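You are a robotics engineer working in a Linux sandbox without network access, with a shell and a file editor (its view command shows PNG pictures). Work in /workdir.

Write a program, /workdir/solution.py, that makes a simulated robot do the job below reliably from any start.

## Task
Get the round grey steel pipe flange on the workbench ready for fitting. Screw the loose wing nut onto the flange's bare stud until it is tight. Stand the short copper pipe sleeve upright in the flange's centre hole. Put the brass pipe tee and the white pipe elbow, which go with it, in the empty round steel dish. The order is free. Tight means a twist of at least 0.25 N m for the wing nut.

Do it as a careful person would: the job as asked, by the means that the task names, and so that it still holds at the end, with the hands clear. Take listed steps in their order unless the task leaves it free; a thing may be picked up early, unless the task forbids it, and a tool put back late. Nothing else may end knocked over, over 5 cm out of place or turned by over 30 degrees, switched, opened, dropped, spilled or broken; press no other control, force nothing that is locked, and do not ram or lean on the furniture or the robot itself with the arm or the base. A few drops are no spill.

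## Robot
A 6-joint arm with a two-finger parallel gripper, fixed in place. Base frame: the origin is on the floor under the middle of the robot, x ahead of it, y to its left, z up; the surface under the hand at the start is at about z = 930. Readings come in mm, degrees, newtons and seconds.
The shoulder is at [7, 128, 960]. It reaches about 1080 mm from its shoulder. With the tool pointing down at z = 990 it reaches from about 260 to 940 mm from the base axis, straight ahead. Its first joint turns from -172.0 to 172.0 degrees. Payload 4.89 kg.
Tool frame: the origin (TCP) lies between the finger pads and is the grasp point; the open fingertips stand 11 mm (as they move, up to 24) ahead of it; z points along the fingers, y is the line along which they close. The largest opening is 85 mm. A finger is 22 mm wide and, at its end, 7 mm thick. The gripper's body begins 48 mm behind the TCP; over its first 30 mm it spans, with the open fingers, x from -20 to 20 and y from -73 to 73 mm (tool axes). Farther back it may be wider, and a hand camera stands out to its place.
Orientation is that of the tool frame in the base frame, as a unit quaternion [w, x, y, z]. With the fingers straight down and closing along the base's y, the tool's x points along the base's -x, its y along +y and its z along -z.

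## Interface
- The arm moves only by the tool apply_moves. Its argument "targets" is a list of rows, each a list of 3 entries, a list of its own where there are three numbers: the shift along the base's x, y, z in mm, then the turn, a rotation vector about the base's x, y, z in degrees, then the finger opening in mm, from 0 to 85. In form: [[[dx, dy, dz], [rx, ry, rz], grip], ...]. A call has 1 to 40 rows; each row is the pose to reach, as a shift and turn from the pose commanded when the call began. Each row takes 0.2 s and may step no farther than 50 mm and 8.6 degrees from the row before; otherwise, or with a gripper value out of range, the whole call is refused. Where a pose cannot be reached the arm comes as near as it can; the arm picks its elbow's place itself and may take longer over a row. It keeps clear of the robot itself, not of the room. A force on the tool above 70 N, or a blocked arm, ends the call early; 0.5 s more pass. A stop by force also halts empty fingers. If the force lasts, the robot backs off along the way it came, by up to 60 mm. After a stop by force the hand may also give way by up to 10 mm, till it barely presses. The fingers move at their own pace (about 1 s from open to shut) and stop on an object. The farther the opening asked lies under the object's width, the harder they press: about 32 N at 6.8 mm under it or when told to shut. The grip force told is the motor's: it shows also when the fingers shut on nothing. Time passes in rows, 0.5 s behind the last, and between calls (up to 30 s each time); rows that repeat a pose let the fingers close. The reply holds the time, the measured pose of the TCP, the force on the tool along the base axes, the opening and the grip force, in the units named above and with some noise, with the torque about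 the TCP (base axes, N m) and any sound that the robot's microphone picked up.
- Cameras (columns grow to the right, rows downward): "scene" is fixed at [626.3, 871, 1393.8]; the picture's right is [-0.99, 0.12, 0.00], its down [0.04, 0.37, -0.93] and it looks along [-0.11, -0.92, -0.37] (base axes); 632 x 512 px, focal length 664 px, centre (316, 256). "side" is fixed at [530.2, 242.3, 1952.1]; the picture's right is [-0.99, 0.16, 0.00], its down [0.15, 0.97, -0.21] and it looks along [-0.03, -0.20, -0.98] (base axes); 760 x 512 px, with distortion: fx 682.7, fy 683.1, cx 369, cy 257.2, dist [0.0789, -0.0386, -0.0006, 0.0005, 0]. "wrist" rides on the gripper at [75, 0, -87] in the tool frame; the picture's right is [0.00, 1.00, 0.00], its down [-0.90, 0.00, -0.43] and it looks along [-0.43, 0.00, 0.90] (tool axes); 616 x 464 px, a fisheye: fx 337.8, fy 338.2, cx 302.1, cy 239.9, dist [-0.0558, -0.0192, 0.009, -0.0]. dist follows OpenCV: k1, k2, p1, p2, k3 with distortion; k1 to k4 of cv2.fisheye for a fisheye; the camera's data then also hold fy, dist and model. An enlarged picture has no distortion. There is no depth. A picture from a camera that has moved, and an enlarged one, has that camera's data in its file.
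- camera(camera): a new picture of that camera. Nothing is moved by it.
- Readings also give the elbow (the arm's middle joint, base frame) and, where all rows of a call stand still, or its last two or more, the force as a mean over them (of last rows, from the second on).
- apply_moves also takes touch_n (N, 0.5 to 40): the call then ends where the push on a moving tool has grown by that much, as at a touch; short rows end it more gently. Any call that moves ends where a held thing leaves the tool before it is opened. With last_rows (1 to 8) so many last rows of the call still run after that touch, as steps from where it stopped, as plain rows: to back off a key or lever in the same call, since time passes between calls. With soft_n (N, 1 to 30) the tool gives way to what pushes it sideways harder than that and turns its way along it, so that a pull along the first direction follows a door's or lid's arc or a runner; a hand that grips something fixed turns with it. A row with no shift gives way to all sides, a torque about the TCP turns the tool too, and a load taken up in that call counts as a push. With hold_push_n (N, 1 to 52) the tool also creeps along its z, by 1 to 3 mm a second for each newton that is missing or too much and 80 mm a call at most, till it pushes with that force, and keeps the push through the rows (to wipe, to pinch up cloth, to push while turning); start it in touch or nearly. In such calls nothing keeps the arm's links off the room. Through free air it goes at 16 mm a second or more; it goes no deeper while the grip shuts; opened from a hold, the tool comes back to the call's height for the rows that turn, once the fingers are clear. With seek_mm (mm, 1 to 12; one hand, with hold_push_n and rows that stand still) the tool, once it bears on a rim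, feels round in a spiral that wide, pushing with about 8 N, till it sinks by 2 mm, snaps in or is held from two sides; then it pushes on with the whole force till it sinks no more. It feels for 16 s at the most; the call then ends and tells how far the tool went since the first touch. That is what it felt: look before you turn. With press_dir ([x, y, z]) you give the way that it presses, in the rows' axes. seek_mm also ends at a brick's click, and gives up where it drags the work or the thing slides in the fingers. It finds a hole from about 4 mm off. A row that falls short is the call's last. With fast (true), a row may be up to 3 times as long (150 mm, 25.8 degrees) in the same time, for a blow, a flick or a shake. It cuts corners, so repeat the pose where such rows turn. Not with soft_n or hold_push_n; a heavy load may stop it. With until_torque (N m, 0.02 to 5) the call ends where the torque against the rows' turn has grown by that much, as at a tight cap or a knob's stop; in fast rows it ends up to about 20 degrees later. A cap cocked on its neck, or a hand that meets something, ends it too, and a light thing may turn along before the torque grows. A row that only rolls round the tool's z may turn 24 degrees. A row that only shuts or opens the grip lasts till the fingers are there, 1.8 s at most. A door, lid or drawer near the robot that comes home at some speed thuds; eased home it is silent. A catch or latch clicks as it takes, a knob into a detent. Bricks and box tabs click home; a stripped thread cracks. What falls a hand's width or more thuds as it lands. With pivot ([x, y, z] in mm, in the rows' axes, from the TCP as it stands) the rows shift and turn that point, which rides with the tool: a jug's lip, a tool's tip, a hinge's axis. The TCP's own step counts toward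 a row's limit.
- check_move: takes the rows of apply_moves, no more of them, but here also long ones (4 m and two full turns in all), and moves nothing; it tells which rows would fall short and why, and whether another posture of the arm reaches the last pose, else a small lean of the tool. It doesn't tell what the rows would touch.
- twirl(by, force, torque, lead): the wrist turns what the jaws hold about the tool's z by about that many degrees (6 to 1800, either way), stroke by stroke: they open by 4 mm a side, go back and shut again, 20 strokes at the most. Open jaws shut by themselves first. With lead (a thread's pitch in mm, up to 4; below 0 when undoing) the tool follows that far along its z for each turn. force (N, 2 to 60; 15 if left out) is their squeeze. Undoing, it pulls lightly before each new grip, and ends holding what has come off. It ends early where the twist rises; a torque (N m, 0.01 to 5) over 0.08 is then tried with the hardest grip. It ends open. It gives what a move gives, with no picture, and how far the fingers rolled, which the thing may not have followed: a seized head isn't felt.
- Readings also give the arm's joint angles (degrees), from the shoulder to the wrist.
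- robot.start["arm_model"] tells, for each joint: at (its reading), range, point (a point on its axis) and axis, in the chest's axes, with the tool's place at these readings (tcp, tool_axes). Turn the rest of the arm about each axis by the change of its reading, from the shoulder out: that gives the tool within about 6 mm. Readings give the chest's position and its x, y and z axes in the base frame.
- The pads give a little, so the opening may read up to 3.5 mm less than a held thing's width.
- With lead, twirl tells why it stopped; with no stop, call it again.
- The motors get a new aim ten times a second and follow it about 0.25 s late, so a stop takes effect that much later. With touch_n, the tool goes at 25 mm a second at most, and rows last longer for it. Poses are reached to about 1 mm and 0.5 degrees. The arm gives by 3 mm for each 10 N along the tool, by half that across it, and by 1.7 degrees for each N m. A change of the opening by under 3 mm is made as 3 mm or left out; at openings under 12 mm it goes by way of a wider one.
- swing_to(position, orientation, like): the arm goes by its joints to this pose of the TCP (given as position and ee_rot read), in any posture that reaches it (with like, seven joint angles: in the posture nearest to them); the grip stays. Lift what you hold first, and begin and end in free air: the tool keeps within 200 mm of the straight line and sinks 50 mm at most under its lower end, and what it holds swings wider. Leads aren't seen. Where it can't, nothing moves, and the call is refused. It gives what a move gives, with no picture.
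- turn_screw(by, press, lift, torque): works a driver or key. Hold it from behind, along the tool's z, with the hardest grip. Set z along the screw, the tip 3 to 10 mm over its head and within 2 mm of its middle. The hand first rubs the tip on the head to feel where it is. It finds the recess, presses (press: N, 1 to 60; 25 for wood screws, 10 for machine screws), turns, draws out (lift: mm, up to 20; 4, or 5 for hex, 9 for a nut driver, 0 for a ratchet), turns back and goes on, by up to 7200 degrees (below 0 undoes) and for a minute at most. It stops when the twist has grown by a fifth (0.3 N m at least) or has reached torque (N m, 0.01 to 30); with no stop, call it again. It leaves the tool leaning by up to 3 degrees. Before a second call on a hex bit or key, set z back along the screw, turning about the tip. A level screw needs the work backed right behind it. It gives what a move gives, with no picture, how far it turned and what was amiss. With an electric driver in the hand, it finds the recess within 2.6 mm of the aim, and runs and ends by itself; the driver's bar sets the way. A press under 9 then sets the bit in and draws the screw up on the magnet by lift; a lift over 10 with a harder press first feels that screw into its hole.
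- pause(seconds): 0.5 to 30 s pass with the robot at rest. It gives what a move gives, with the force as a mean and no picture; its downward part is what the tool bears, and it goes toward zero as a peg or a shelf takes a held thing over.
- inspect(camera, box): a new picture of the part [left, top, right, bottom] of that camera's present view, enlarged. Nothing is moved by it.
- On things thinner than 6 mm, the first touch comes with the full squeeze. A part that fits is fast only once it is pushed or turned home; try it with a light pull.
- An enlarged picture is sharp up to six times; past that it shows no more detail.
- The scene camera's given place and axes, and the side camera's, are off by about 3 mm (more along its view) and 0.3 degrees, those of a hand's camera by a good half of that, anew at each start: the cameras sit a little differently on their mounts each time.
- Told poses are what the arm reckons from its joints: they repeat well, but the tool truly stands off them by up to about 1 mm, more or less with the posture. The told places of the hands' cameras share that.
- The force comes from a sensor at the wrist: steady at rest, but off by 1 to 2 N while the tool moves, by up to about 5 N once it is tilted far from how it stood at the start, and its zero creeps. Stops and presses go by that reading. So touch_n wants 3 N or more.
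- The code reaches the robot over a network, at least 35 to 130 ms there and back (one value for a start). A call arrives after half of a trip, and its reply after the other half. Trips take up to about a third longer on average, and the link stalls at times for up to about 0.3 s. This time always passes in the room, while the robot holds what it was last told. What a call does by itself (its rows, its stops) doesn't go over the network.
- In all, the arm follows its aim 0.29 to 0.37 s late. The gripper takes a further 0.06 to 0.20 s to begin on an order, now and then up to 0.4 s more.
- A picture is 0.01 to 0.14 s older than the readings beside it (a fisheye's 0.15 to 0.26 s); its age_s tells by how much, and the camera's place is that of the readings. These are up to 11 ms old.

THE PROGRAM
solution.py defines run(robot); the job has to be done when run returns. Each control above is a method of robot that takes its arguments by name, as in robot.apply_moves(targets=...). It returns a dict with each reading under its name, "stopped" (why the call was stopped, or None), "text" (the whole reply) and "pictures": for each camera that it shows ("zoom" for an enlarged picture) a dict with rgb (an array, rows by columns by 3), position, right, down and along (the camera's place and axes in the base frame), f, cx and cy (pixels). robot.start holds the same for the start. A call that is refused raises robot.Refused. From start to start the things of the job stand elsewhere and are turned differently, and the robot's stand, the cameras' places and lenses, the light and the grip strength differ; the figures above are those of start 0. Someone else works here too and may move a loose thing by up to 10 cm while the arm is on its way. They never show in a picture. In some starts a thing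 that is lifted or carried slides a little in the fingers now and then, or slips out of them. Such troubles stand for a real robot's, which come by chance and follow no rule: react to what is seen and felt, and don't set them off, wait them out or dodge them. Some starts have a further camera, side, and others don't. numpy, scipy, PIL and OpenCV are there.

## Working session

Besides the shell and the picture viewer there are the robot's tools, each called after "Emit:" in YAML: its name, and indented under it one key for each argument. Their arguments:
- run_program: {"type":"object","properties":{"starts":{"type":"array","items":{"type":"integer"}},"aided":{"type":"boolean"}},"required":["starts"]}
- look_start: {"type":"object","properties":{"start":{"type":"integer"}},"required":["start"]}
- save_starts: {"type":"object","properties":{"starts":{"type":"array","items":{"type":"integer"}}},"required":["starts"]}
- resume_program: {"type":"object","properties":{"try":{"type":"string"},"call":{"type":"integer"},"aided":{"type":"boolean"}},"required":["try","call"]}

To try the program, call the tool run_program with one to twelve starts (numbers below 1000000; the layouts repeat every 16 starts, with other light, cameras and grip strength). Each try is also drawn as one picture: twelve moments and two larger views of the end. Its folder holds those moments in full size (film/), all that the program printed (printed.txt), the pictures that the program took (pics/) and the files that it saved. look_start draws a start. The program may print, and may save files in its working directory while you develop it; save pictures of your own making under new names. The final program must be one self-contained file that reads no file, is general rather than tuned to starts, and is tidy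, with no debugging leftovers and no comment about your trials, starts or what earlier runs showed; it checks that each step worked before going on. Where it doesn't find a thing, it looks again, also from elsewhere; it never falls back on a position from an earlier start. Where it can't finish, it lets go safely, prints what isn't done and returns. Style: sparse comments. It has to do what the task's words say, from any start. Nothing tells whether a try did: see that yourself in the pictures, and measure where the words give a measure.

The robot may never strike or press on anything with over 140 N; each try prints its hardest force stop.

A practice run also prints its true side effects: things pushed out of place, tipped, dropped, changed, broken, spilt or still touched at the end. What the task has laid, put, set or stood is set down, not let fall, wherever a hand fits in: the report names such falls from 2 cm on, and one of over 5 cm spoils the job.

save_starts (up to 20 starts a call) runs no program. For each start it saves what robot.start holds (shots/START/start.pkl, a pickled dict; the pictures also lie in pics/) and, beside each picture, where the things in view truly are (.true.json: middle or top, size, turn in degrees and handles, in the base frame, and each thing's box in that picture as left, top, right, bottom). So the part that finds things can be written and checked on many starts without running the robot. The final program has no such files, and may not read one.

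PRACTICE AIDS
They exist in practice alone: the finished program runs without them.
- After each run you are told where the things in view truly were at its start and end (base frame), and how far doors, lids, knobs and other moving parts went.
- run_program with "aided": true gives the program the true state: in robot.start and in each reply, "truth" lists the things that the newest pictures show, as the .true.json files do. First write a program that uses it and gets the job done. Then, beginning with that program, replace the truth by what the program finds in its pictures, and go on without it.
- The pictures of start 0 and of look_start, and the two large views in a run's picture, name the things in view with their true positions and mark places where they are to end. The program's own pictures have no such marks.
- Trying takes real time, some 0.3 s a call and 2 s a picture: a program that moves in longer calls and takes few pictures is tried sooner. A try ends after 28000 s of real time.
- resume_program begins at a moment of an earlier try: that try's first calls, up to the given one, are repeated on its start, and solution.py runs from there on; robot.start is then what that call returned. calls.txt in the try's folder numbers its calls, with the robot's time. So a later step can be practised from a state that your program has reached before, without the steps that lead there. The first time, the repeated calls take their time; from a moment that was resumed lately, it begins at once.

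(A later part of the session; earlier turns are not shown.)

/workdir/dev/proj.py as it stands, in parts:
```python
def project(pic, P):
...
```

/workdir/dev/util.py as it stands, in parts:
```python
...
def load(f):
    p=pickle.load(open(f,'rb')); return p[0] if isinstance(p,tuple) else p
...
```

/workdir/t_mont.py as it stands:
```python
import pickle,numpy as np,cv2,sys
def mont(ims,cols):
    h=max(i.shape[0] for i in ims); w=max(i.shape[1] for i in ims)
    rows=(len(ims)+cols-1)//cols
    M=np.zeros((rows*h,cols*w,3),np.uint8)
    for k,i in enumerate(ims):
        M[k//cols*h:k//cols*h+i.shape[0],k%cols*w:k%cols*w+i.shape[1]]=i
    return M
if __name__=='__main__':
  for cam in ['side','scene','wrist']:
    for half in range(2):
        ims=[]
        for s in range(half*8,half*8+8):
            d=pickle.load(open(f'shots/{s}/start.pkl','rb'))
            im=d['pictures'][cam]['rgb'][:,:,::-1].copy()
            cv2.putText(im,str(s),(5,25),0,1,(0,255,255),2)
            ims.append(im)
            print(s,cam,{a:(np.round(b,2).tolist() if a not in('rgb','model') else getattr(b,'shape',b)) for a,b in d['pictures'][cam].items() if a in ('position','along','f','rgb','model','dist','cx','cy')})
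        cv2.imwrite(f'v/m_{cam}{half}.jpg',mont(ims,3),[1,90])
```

```bash
cd /workdir && ls -la . dev runs && cat dev/motion.py dev/proj.py dev/util.py dev/mz.py && nproc && free -g
```

```text
.:
total 56
drwxr-xr-x  8 agent agent 4096 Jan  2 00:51 .
drwxr-xr-x 22 root  root  4096 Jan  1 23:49 ..
drwxr-xr-x  2 agent agent 4096 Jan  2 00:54 dev
drwxr-xr-x  2 agent agent 4096 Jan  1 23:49 pics
drwxr-xr-x 13 agent agent 4096 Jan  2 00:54 runs
drwxr-xr-x 58 agent agent 4096 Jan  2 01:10 shots
-rw-r--r--  1 agent agent 9529 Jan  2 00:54 solution.py
drwxr-xr-x  3 agent agent 4096 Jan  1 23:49 start0
-rw-r--r--  1 agent agent  649 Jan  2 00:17 t_list.py
-rw-r--r--  1 agent agent  938 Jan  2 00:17 t_mont.py
drwxr-xr-x  2 agent agent 4096 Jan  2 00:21 v

dev:
total 28
drwxr-xr-x 2 agent agent 4096 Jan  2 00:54 .
drwxr-xr-x 8 agent agent 4096 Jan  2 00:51 ..
-rw-r--r-- 1 agent agent 3663 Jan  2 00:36 base.py
-rw-r--r-- 1 agent agent 3761 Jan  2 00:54 motion.py
-rw-r--r-- 1 agent agent  537 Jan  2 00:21 mz.py
-rw-r--r-- 1 agent agent  785 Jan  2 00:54 proj.py
-rw-r--r-- 1 agent agent  977 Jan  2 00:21 util.py

runs:
total 52
drwxr-xr-x 13 agent agent 4096 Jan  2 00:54 .
drwxr-xr-x  8 agent agent 4096 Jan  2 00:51 ..
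drwxr-xr-x  4 agent agent 4096 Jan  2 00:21 002_start0
drwxr-xr-x  4 agent agent 4096 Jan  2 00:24 003_start0
drwxr-xr-x  4 agent agent 4096 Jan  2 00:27 004_start0
drwxr-xr-x  4 agent agent 4096 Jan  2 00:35 005_start0
drwxr-xr-x  4 agent agent 4096 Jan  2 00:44 006_start0
drwxr-xr-x  4 agent agent 4096 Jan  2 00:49 007_start0
drwxr-xr-x  4 agent agent 4096 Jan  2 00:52 008_start0
drwxr-xr-x  4 agent agent 4096 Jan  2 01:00 009_start1
drwxr-xr-x  4 agent agent 4096 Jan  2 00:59 009_start2
drwxr-xr-x  4 agent agent 4096 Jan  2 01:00 009_start3
drwxr-xr-x  4 agent agent 4096 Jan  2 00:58 009_start4
import pickle
import numpy as np
import cv2
from scipy.spatial.transform import Rotation as Rot

DOWN = np.diag([-1.0, 1.0, -1.0])
BASE = np.array([60.0, 0.0, 960.0])
UP = np.array([0.0, 0.0, 1.0])


def turn(vec):
    return Rot.from_rotvec(np.asarray(vec, float), degrees=True).as_matrix()


def heading(deg):
    return np.array([np.cos(np.radians(deg)), np.sin(np.radians(deg)), 0.0])


def frame(yaw, pitch=0.0):
    return turn([0, 0, yaw]) @ turn([0, -pitch, 0]) @ DOWN


def tip_ahead(width):
    s = -0.108 + width / 114.3
    return 10.7 + 57.15 * (np.sqrt(1 - s * s) - 0.772)


def skeleton(pos, R):
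    x, y, z = R.T
    w5 = pos - 242 * z
    d = w5 - BASE
    q1 = np.arctan2(d[1], d[0]) - np.arcsin(min(1.0, 134 / np.hypot(d[0], d[1])))
    n = np.array([-np.sin(q1), np.cos(q1), 0.0])
    u = np.cross(z, n)
    w4 = w5 - 100 * u / np.linalg.norm(u)
    w3 = w4 - 127 * n
    shoulder = BASE + 7 * n
    span = np.linalg.norm(w3 - shoulder)
    e = (w3 - shoulder) / span
    a = np.clip((425**2 - 392**2 + span**2) / (2 * span), -425, 425)
    elbow = shoulder + a * e + np.sqrt(425**2 - a * a) * np.cross(e, n)
    roll = np.degrees(np.arctan2(np.cross(n, y) @ z, n @ y))
    links = [(elbow, w3, 46), (w3 - 25 * n, w4, 46), (w4, w5, 44), (w5 - 20 * z, pos - 95 * z, 44),
             (pos - 65 * z - 55 * y, pos - 65 * z + 55 * y, 18), (pos - 104 * z - 40 * x, pos - 104 * z + 80 * x, 25)]
    t = np.linspace(0, 1, 9)[:, None]
    balls = np.concatenate([np.c_[p + t * (q - p), np.full(9, r)] for p, q, r in links])
    return span, roll, balls


class Arm:
    def __init__(self, robot):
        self.robot = robot
        self.now = robot.start
        self.grip = 85.0
        self.post = None
        self.sync()

    @property
    def pos(self):
        return np.array(self.now["position"], float)

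    @property
    def rot(self):
        w, x, y, z = self.now["ee_rot"]
        return Rot.from_quat([x, y, z, w]).as_matrix()

    def sync(self):
        self.aim, self.aim_rot = self.pos, self.rot

    def angles(self):
        y, z = self.aim_rot[:, 1], self.aim_rot[:, 2]
        yaw = np.degrees(np.arctan2(-y[0], y[1]))
        return yaw, np.degrees(np.arcsin(z @ heading(yaw)))

    def send(self, poses, grip=None, **options):
        self.grip = self.grip if grip is None else float(grip)
        rows = [[(p - self.aim).tolist(), Rot.from_matrix(R @ self.aim_rot.T).as_rotvec(degrees=True).tolist(), self.grip] for p, R in poses]
        self.now = self.robot.apply_moves(targets=rows, **options)
        if self.now["stopped"] or "hold_push_n" in options:
            self.sync()
        else:
            self.aim, self.aim_rot = poses[-1]
        return not self.now["stopped"]

    def line(self, pos, yaw, pitch, step):
        a = np.r_[self.aim, self.angles()]
        b = np.r_[pos, yaw, pitch]
        d = b - a
        n = int(max(1, np.ceil(np.linalg.norm(d[:3]) / step), np.ceil(np.linalg.norm(d[3:]) / 8.0)))
        return [(q[:3], frame(q[3], q[4])) for q in np.linspace(a, b, n + 1)[1:]]

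    def go(self, pos=None, yaw=None, pitch=None, grip=None, step=40.0, rest=0, **options):
        y0, p0 = self.angles()
        poses = self.line(self.aim if pos is None else np.array(pos, float), y0 if yaw is None else yaw, p0 if pitch is None else pitch, step)
        poses += poses[-1:] * rest
        for k in range(0, len(poses), 21):
            if not self.send(poses[k:k + 21], grip, **options):
                return False
        return True

    def margin(self, pos, yaw, pitch):
        span, roll, balls = skeleton(np.array(pos, float), frame(yaw, pitch))
        gap = np.min(np.hypot(*(balls[:, :2] - self.post).T) - balls[:, 3]) - 28
        return min(gap, 800 - span + 25, 160 - abs(roll) + 25)
def project(pic, P):
    d = np.asarray(P, float) - pic["position"]
    x, y, z = d @ pic["right"], d @ pic["down"], d @ pic["along"]
    model = pic.get("model")
    if model == "fisheye":
        r = np.hypot(x, y) + 1e-9
        t = np.arctan2(r, z)
        k = pic["dist"]
        s = t * (1 + k[0] * t**2 + k[1] * t**4 + k[2] * t**6 + k[3] * t**8) / r
        a, b = x * s, y * s
    else:
        a, b = x / z, y / z
        if model == "radial":
            k1, k2, p1, p2, k3 = pic["dist"]
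            q = a * a + b * b
            s = 1 + k1 * q + k2 * q**2 + k3 * q**3
            a, b = a * s + 2 * p1 * a * b + p2 * (q + 2 * a * a), b * s + p1 * (q + 2 * b * b) + 2 * p2 * a * b
    return np.stack([pic["f"] * a + pic["cx"], pic.get("fy", pic["f"]) * b + pic["cy"]], -1)

import sys,pickle,cv2,numpy as np
sys.path.insert(0,'/workdir'); sys.path.insert(0,'/workdir/dev')
from base import project
from t_mont import mont
def load(f):
    p=pickle.load(open(f,'rb')); return p[0] if isinstance(p,tuple) else p
def rect(pic,c,half,res):
    g=np.arange(-half,half+1e-6,res)
    X,Y=np.meshgrid(g,g,indexing='ij')
    P=np.stack([c[0]+X,c[1]+Y,np.full_like(X,c[2])],-1)
    uv=project(pic,P).astype(np.float32)
    return cv2.remap(pic['rgb'],uv[...,0],uv[...,1],cv2.INTER_LINEAR)
def ray(p,u,v):
    d=p['right']*(u-p['cx'])/p['f']+p['down']*(v-p['cy'])/p['f']+p['along']; return d/np.linalg.norm(d)
def tri(obs):
    A=np.zeros((3,3));b=np.zeros(3)
    for p,u,v in obs:
        d=ray(p,u,v);M=np.eye(3)-np.outer(d,d);A+=M;b+=M@p['position']
    X=np.linalg.solve(A,b)
    return X,[np.round(np.linalg.norm(np.cross(ray(p,u,v),X-p['position'])),2) for p,u,v in obs]
def onz(p,u,v,z):
    d=ray(p,u,v); return p['position']+d*(z-p['position'][2])/d[2]
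import pickle,sys,cv2,numpy as np
sys.path.insert(0,'/workdir')
from t_mont import mont
out,cols,sc=sys.argv[1],int(sys.argv[2]),float(sys.argv[3])
ims=[]
for f in sys.argv[4:]:
    if f.endswith('.pkl'):
        p=pickle.load(open(f,'rb')); p=p[0] if isinstance(p,tuple) else p
        im=p['rgb'][:,:,::-1].copy()
    else: im=cv2.imread(f)
    im=cv2.resize(im,None,fx=sc,fy=sc,interpolation=cv2.INTER_AREA)
    cv2.putText(im,f.split('/')[-1][:-4],(3,14),0,.5,(0,255,255),1)
    ims.append(im)
cv2.imwrite(out,mont(ims,cols),[1,90])
2
               total        used        free      shared  buff/cache   available
Mem:               3           0           3           0           0           3
Swap:              0           0           0
```

```bash
cd /workdir && tail -n 120 solution.py; ls runs/009_start1 runs/002_start0
```

```text
    def go(self, pos=None, yaw=None, pitch=None, grip=None, step=40.0, rest=0, **options):
        y0, p0 = self.angles()
        poses = self.line(self.aim if pos is None else np.array(pos, float), y0 if yaw is None else yaw, p0 if pitch is None else pitch, step)
        poses += poses[-1:] * rest
        for k in range(0, len(poses), 21):
            if not self.send(poses[k:k + 21], grip, **options):
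                return False
        return True

    def margin(self, pos, yaw, pitch):
        span, roll, balls = skeleton(np.array(pos, float), frame(yaw, pitch))
        gap = np.min(np.hypot(*(balls[:, :2] - self.post).T) - balls[:, 3]) - 28
        return min(gap, 800 - span + 25, 160 - abs(roll) + 25)
def project(pic, P):
    d = np.asarray(P, float) - pic["position"]
    x, y, z = d @ pic["right"], d @ pic["down"], d @ pic["along"]
    model = pic.get("model")
    if model == "fisheye":
        r = np.hypot(x, y) + 1e-9
        t = np.arctan2(r, z)
        k = pic["dist"]
        s = t * (1 + k[0] * t**2 + k[1] * t**4 + k[2] * t**6 + k[3] * t**8) / r
        a, b = x * s, y * s
    else:
        a, b = x / z, y / z
        if model == "radial":
            k1, k2, p1, p2, k3 = pic["dist"]
            q = a * a + b * b
            s = 1 + k1 * q + k2 * q**2 + k3 * q**3
            a, b = a * s + 2 * p1 * a * b + p2 * (q + 2 * a * a), b * s + p1 * (q + 2 * b * b) + 2 * p2 * a * b
    return np.stack([pic["f"] * a + pic["cx"], pic.get("fy", pic["f"]) * b + pic["cy"]], -1)


def run(robot):
    a = Arm(robot)
    T = {}
    def upd(r):
        for o in r.get("truth", []):
            n = o["name"]
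            if n == "wing nut" and abs(o["centre"][2] - 955) < 1.5 and o["tilt"] == 0: n = "old nut"
            if n in T and np.linalg.norm(np.subtract(T[n]["centre"], o["centre"])) > 3 and n != held[0]:
                print("  MOVED", n, T[n]["centre"], T[n].get("yaw"), o["centre"], o.get("yaw"), o.get("tilt"), "t", a.now["time_s"], "tcp", a.pos)
            T[n] = o
    held = [None]
    def shot(name, P=None, half=None):
        r = robot.camera(camera="wrist"); upd(r)
        p = r["pictures"]["wrist"]
        meta = {k: v for k, v in a.now.items() if k not in ("pictures", "truth")}
        pickle.dump((p, meta, dict(T)), open(name + ".pkl", "wb"))
        if P is not None:
            u, v = project(p, np.array([P], float))[0]
            u, v = np.clip(u, half, 616 - half), np.clip(v, half, 464 - half)
            z = robot.inspect(camera="wrist", box=[int(u - half), int(v - half), int(u + half), int(v + half)])["pictures"]["zoom"]
            pickle.dump((z, meta, dict(T)), open(name + "_z.pkl", "wb"))
    def go(*p, **k):
        ok = a.go(*p, **k)
        if not ok and "touch_n" not in k: print("  STOP", held[0], a.now["time_s"], a.pos, a.now["stopped"], [l for l in a.now["text"].split("\n") if "sound" in l])
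        return ok
    upd(robot.start)
    if a.pos[1] < 100: go([a.pos[0], 100, a.pos[2]])
    for k, (x, y, pitch) in enumerate([(500, 100, 0), (500, 450, 0), (740, 400, 10), (760, 70, 15)]):
        go([x, y, 1200], 0, pitch)
        shot(f"survey{k}")
    a.post = np.array(T["drafting lamp post"]["pivot"][:2]) + [8, 0]
    def lean(P, yaws, pitches=(0, 10, -10, 20, -20, 30, -30)):
        c = [(abs(p) + 0.05 * abs(y) + 5 * max(0, 25 - min(a.margin(P, y, p), a.margin(P + [0, 0, 50], y, p))), y, p) for y in yaws for p in pitches]
        return min(c)[1:]
    def look(name, tag, height, half):
        c = np.array(T[name]["centre"])
        best = min((abs(p) + 0.1 * abs(y) + 5 * max(0, 25 - a.margin(c + heading(y) * off + UP * height, y, p)) + 0.2 * abs(60 - off), y, p, off) for y in (0, -45, -90) for p in (0, 10, 20, 30) for off in (60, 30, 0, -30))
        _, y, p, off = best
        P = c + heading(y) * off + UP * height
        go([a.pos[0], max(a.pos[1], 60), 1100])
        go([min(P[0], 800), max(P[1], 60), 1100], y, p)
        go(P, y, p)
        shot(tag, c, half)
    look("steel flange", "flange", 100, 130)
    look("parts dish", "dish", 130, 110)
    for name, tag in (("wing nut", "nut"), ("copper coupling", "sleeve"), ("brass tee", "tee"), ("plastic elbow", "elbow")):
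        a.send([(a.aim, a.aim_rot)], 40)
        look(name, tag, 90, 80)
        o = T[name]; c = np.array(o["centre"]); y0 = o["yaw"]
        wrap = lambda v: (v + 180) % 360 - 180
        yaws = [wrap(y0 + k) for k in (0, 180)] if tag != "sleeve" else [0, -45, -90, 45]
        tipz = dict(nut=933, sleeve=945, tee=933.5, elbow=935)[tag]
        if tag == "elbow": yaws = [wrap(y0 + k) for k in (0, 90, 180, 270)]
        w = dict(nut=30, sleeve=30, tee=50, elbow=66)[tag]
        y, p = lean(c + UP * 15, yaws)
        P = np.r_[c[:2], tipz + 11 * abs(np.sin(np.radians(p)))] - frame(y, p)[:, 2] * 23
        print(tag, "grasp", P, y, p, a.margin(P, y, p))
        if a.margin(P, y, p) < 15: continue
        go([P[0], max(P[1], 60), 1060]); go(None, y, p, grip=w)
        go(P + UP * 35, y, p, rest=2); shot(tag + "_pre", c, 70)
        print("   err", a.pos - a.aim)
        if np.linalg.norm(T[name]["centre"] - c) > 3: continue
        go(P, step=10, rest=2)
        print("   err", a.pos - a.aim)
        a.send([(a.aim, a.aim_rot)], 0); held[0] = name
        print("   width", a.now["grip_width"], a.now["grasp_force"], "t", a.now["time_s"])
        def rel():
            o = T[name]
            print("   in hand", np.round((np.array(o["centre"]) - a.pos) @ a.rot, 1), round(wrap(o["yaw"] - a.angles()[0])), o["tilt"], a.now["grip_width"], "t", a.now["time_s"], o["centre"])
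        shot(tag + "_shut"); rel()
        ok = go(P + UP * 48, step=15)
        shot(tag + "_held", a.pos + 17 * a.rot[:, 2], 70); rel()
        D = np.array(T["steel flange" if tag in ("nut", "sleeve") else "parts dish"]["centre"])
        if ok: ok = go([min(P[0], 620), max(P[1], 60), P[2] + 48], step=30)
        if ok: ok = go([min(P[0], 620), D[1], P[2] + 48], 0, 0, step=30)
        if ok: ok = go([D[0] - 40, D[1], P[2] + 48], 0, 0, step=30)
        shot(tag + "_over", D, 110); rel()
        if ok: ok = go([min(P[0], 620), D[1], P[2] + 48], 0, 0, step=30)
        if ok: ok = go([min(P[0], 620), max(P[1], 60), P[2] + 48], y, p, step=30)
        if ok: ok = go(P + UP * 48, step=30)
        shot(tag + "_back", a.pos + 17 * a.rot[:, 2], 70); rel()
        if ok: go(P, step=5, touch_n=4)
        a.send([(a.aim, a.aim_rot)], w)
        go(a.aim + UP * 60)
        shot(tag + "_after"); rel()
        held[0] = None
runs/002_start0:
calls.txt
coupling_s0.pkl
coupling_s0z.pkl
coupling_s80.pkl
coupling_s80z.pkl
coupling_top.pkl
coupling_topz.pkl
dish_top.pkl
dish_topz.pkl
elbow_top.pkl
elbow_topz.pkl
film
film.png
flange_s0.pkl
flange_s0z.pkl
flange_s80.pkl
flange_s80z.pkl
flange_top.pkl
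flange_topz.pkl
nut_s0.pkl
nut_s0z.pkl
nut_s80.pkl
nut_s80z.pkl
nut_top.pkl
nut_topz.pkl
pics
printed.txt
solution.py
tee_top.pkl
tee_topz.pkl

runs/009_start1:
calls.txt
dish.pkl
dish_z.pkl
elbow.pkl
elbow_after.pkl
elbow_back.pkl
elbow_back_z.pkl
elbow_held.pkl
elbow_held_z.pkl
elbow_over.pkl
elbow_over_z.pkl
elbow_pre.pkl
elbow_pre_z.pkl
elbow_shut.pkl
elbow_z.pkl
film
film.png
flange.pkl
flange_z.pkl
nut.pkl
nut_after.pkl
nut_back.pkl
nut_back_z.pkl
nut_held.pkl
nut_held_z.pkl
nut_over.pkl
nut_over_z.pkl
nut_pre.pkl
nut_pre_z.pkl
nut_shut.pkl
nut_z.pkl
pics
printed.txt
sleeve.pkl
sleeve_after.pkl
sleeve_back.pkl
sleeve_back_z.pkl
sleeve_held.pkl
sleeve_held_z.pkl
sleeve_over.pkl
sleeve_over_z.pkl
sleeve_pre.pkl
sleeve_pre_z.pkl
sleeve_shut.pkl
sleeve_z.pkl
solution.py
survey0.pkl
survey1.pkl
survey2.pkl
survey3.pkl
tee.pkl
tee_after.pkl
tee_back.pkl
tee_back_z.pkl
tee_held.pkl
tee_held_z.pkl
tee_over.pkl
tee_over_z.pkl
tee_pre.pkl
tee_pre_z.pkl
tee_shut.pkl
tee_z.pkl
```

```bash
cd /workdir && python dev/mz.py v/a.jpg 2 1 runs/009_start1/survey[0-3].pkl && python dev/mz.py v/b.jpg 4 0.62 runs/009_start[12]/{nut,sleeve,tee,elbow}_z.pkl runs/009_start[34]/{nut,sleeve,tee,elbow}_z.pkl
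```

```text
(no output)
```

View /workdir/v/a.jpg

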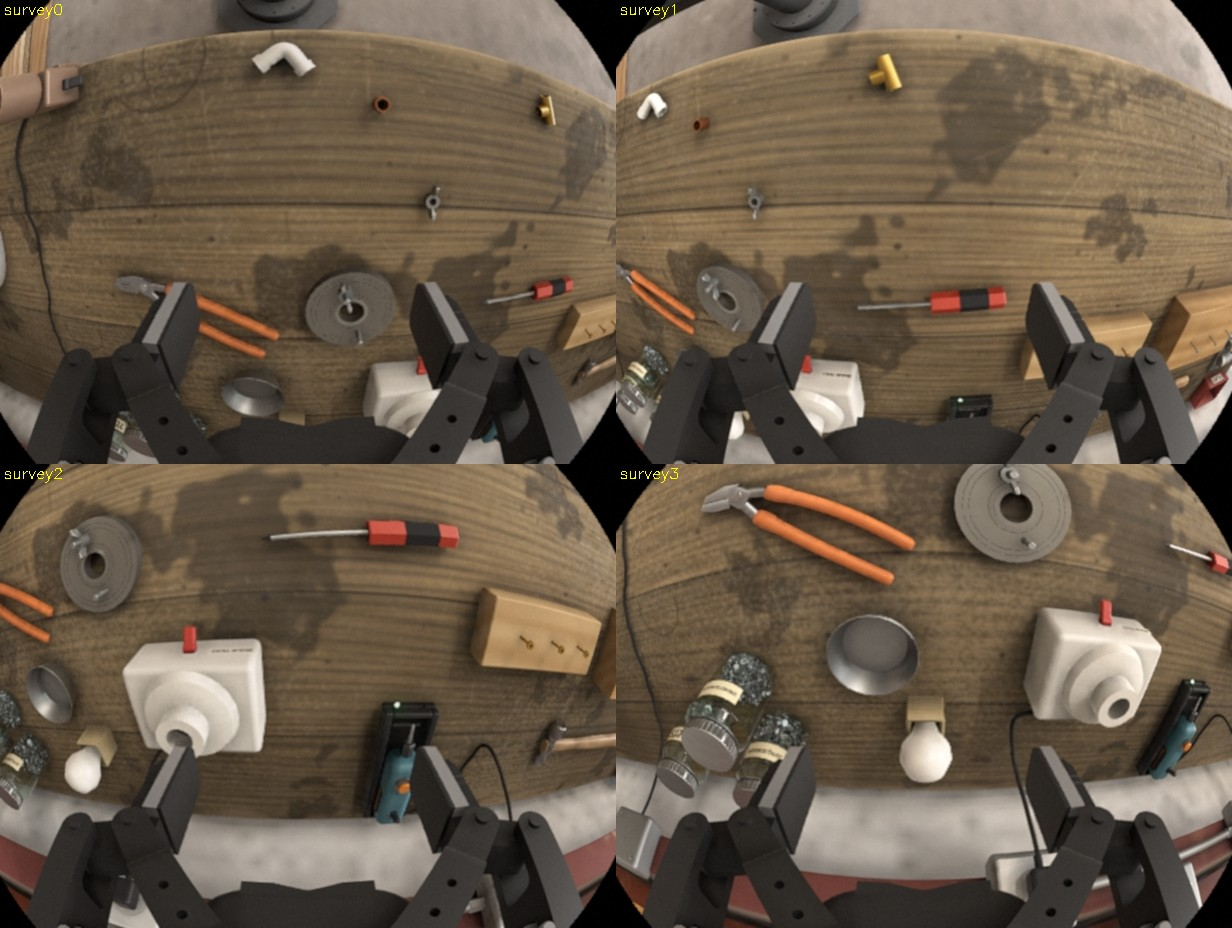

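View /workdir/v/b.jpg

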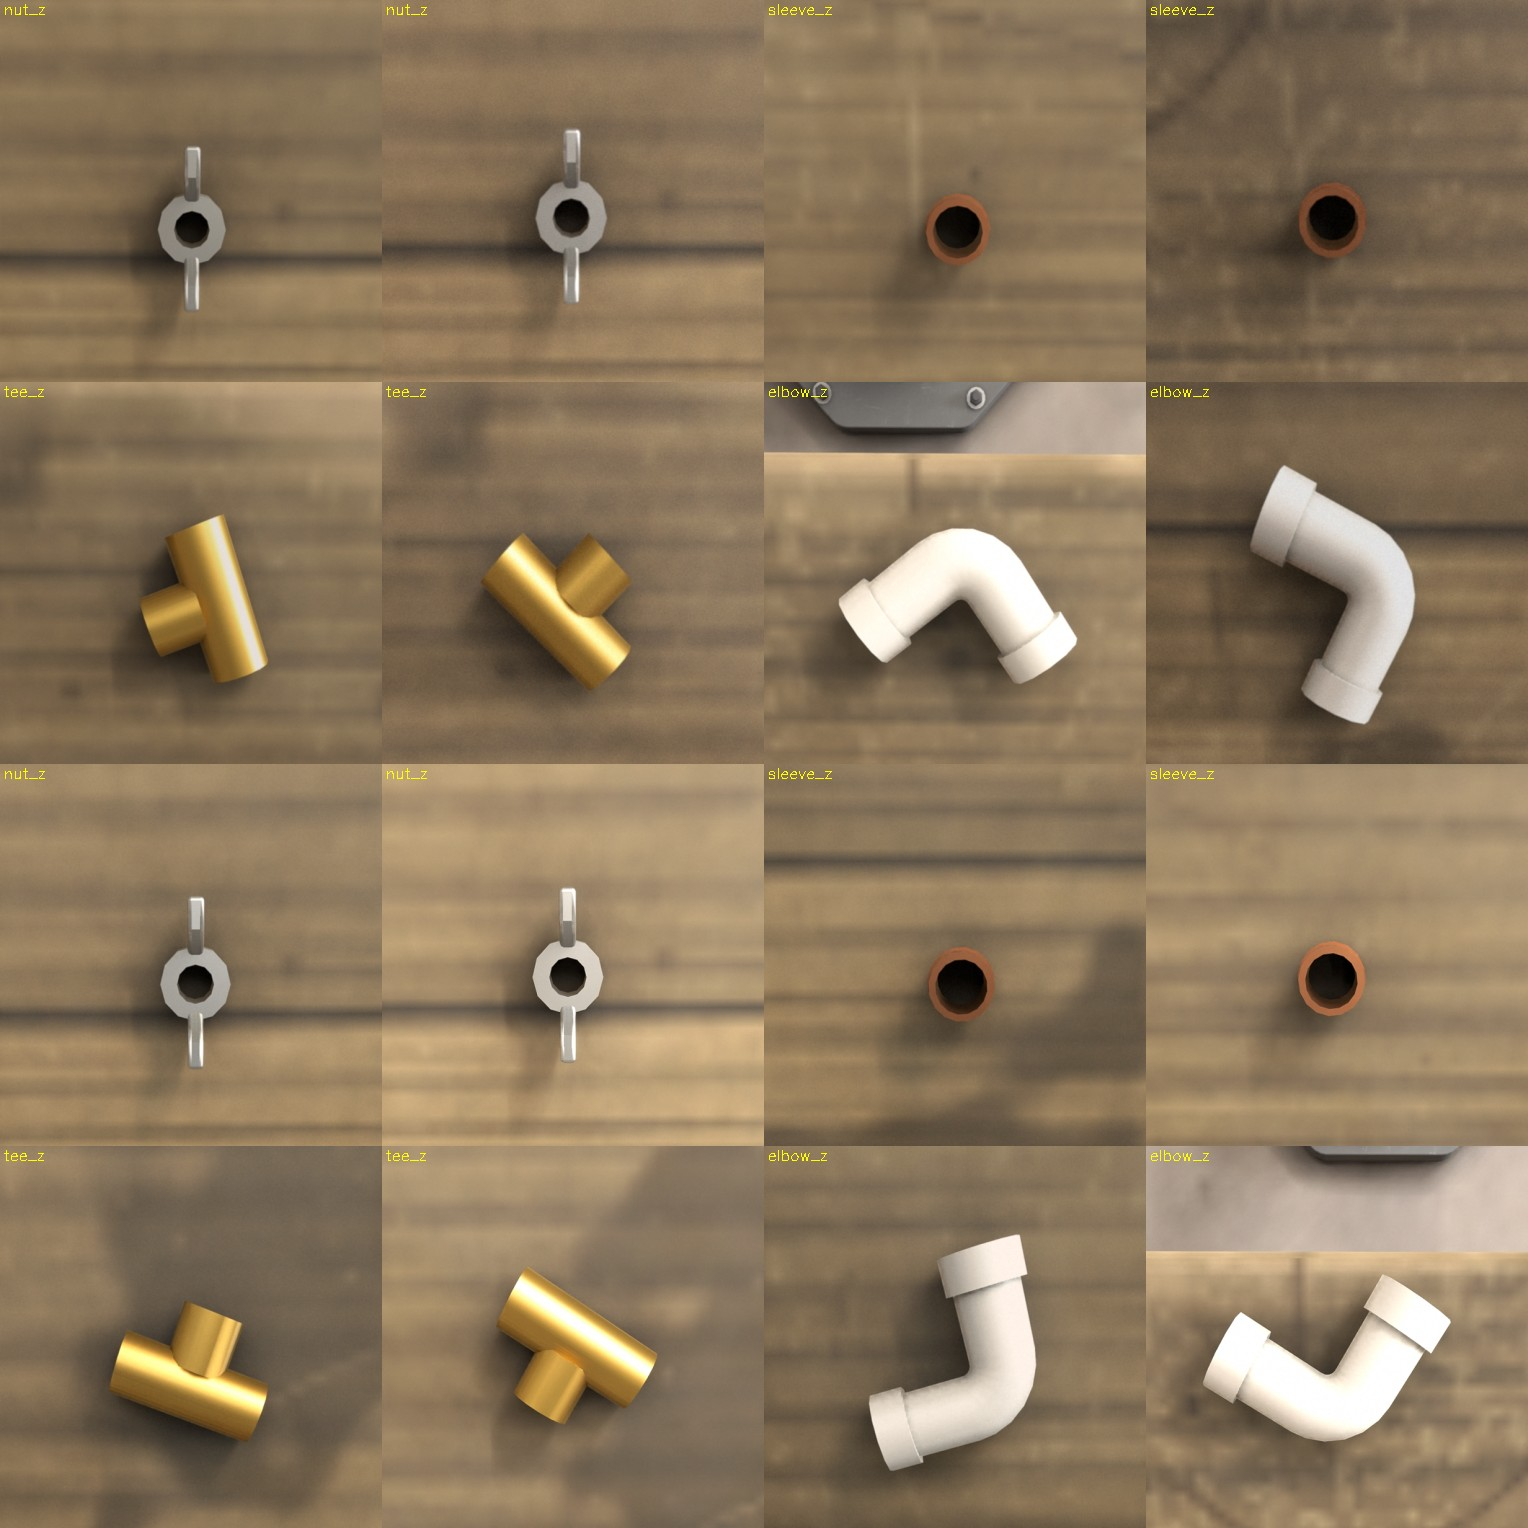

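```bash
cd /workdir && cat > dev/t_col.py <<'E'
import sys,pickle,json,numpy as np,cv2
sys.path.insert(0,'dev')
exec(open('dev/proj.py').read())
def feat(rgb):
    L=np.log(rgb.astype(np.float32)+4)
    return np.stack([L[...,0]-L[...,1],L[...,1]-L[...,2],L.mean(-1)],-1)
S={}
for s in range(56):
    st=pickle.load(open(f'shots/{s}/start.pkl','rb')); p=st['pictures']['wrist']
    T=json.load(open(f'shots/{s}/pics/000_wrist.true.json'))['things']
    F=feat(cv2.GaussianBlur(p['rgb'],(0,0),0.7))
    g=np.stack(np.meshgrid(np.arange(420,800,8.),np.arange(-200,700,8.),[930.]),-1).reshape(-1,3)
    uv=project(p,g); ok=(uv[:,0]>40)&(uv[:,0]<576)&(uv[:,1]>5)&(uv[:,1]<280)
    uv=uv[ok].astype(int)
    if len(uv)<200: continue
    f=F[uv[:,1],uv[:,0]]; wood=np.median(f,0)
    S.setdefault('wood',[]).append(wood)
    S.setdefault('wood5',[]).append(np.percentile(f,3,axis=0)-wood);S.setdefault('wood95',[]).append(np.percentile(f,97,axis=0)-wood)
    for o in T:
        if 'centre' not in o or 'box' not in o: continue
        l,t,r,b=o['box']
        if b>280 or l<30 or r>586 or t<0: continue
        f=F[int(t):int(b)+1,int(l):int(r)+1].reshape(-1,3)-wood
        n=o['name']
        if n=='wing nut' and o['centre'][2]>950: continue
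        k={'copper coupling':f[:,0],'brass tee':f[:,1],'plastic elbow':f[:,2],'wing nut':-f[:,1],'steel flange':-f[:,1],'parts dish':-f[:,1]}.get(n)
        if k is None: continue
        S.setdefault(n,[]).append(np.median(f[k>=np.percentile(k,85 if n=='wing nut' else 70)],0))
np.set_printoptions(precision=2,suppress=True)
for n,v in S.items():
    v=np.array(v); print(n,len(v),'min',v.min(0),'med',np.median(v,0),'max',v.max(0))
print(sorted({o['name'] for s in range(16) for c in ('side','scene') for o in json.load(open(f'shots/{s}/pics/000_{c}.true.json'))['things']}))
E
python dev/t_col.py; python dev/mz.py v/a.jpg 4 0.62 runs/009_start[12]/{flange_z,dish_z,nut_held_z,sleeve_held_z}.pkl runs/009_start[34]/{flange_z,dish_z,nut_over_z,sleeve_after}.pkl
```

```text
wood 53 min [0.08 0.18 4.05] med [0.15 0.26 4.54] max [0.25 0.35 4.82]
wood5 53 min [-0.13 -0.2  -0.51] med [-0.04 -0.08 -0.37] max [-0.03 -0.05 -0.27]
wood95 53 min [0.01 0.03 0.13] med [0.03 0.05 0.19] max [0.35 0.17 0.76]
copper coupling 41 min [ 0.27  0.11 -1.09] med [ 0.36  0.28 -0.82] max [ 0.47  0.47 -0.48]
plastic elbow 42 min [-0.16 -0.3   0.66] med [-0.12 -0.2   0.75] max [-0.1  -0.18  0.91]
brass tee 33 min [ 0.06  0.34 -0.43] med [ 0.11  0.49 -0.2 ] max [ 0.14  0.55 -0.05]
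wing nut 28 min [-0.14 -0.23  0.04] med [-0.12 -0.19  0.14] max [-0.1  -0.17  0.29]
steel flange 3 min [-0.1  -0.18  0.03] med [-0.09 -0.17  0.2 ] max [-0.09 -0.16  0.2 ]
['bench light switch', 'brass tee', 'bulb tester', 'bulb tester cord', 'bulb tester plug', 'bulb tester switch', 'copper coupling', 'cross-head screwdriver', 'drafting lamp post', 'drafting lamp switch', 'joint compound pail bail', 'parts dish', 'plastic elbow', 'steel flange', 'water pump pliers', 'wing nut']
```

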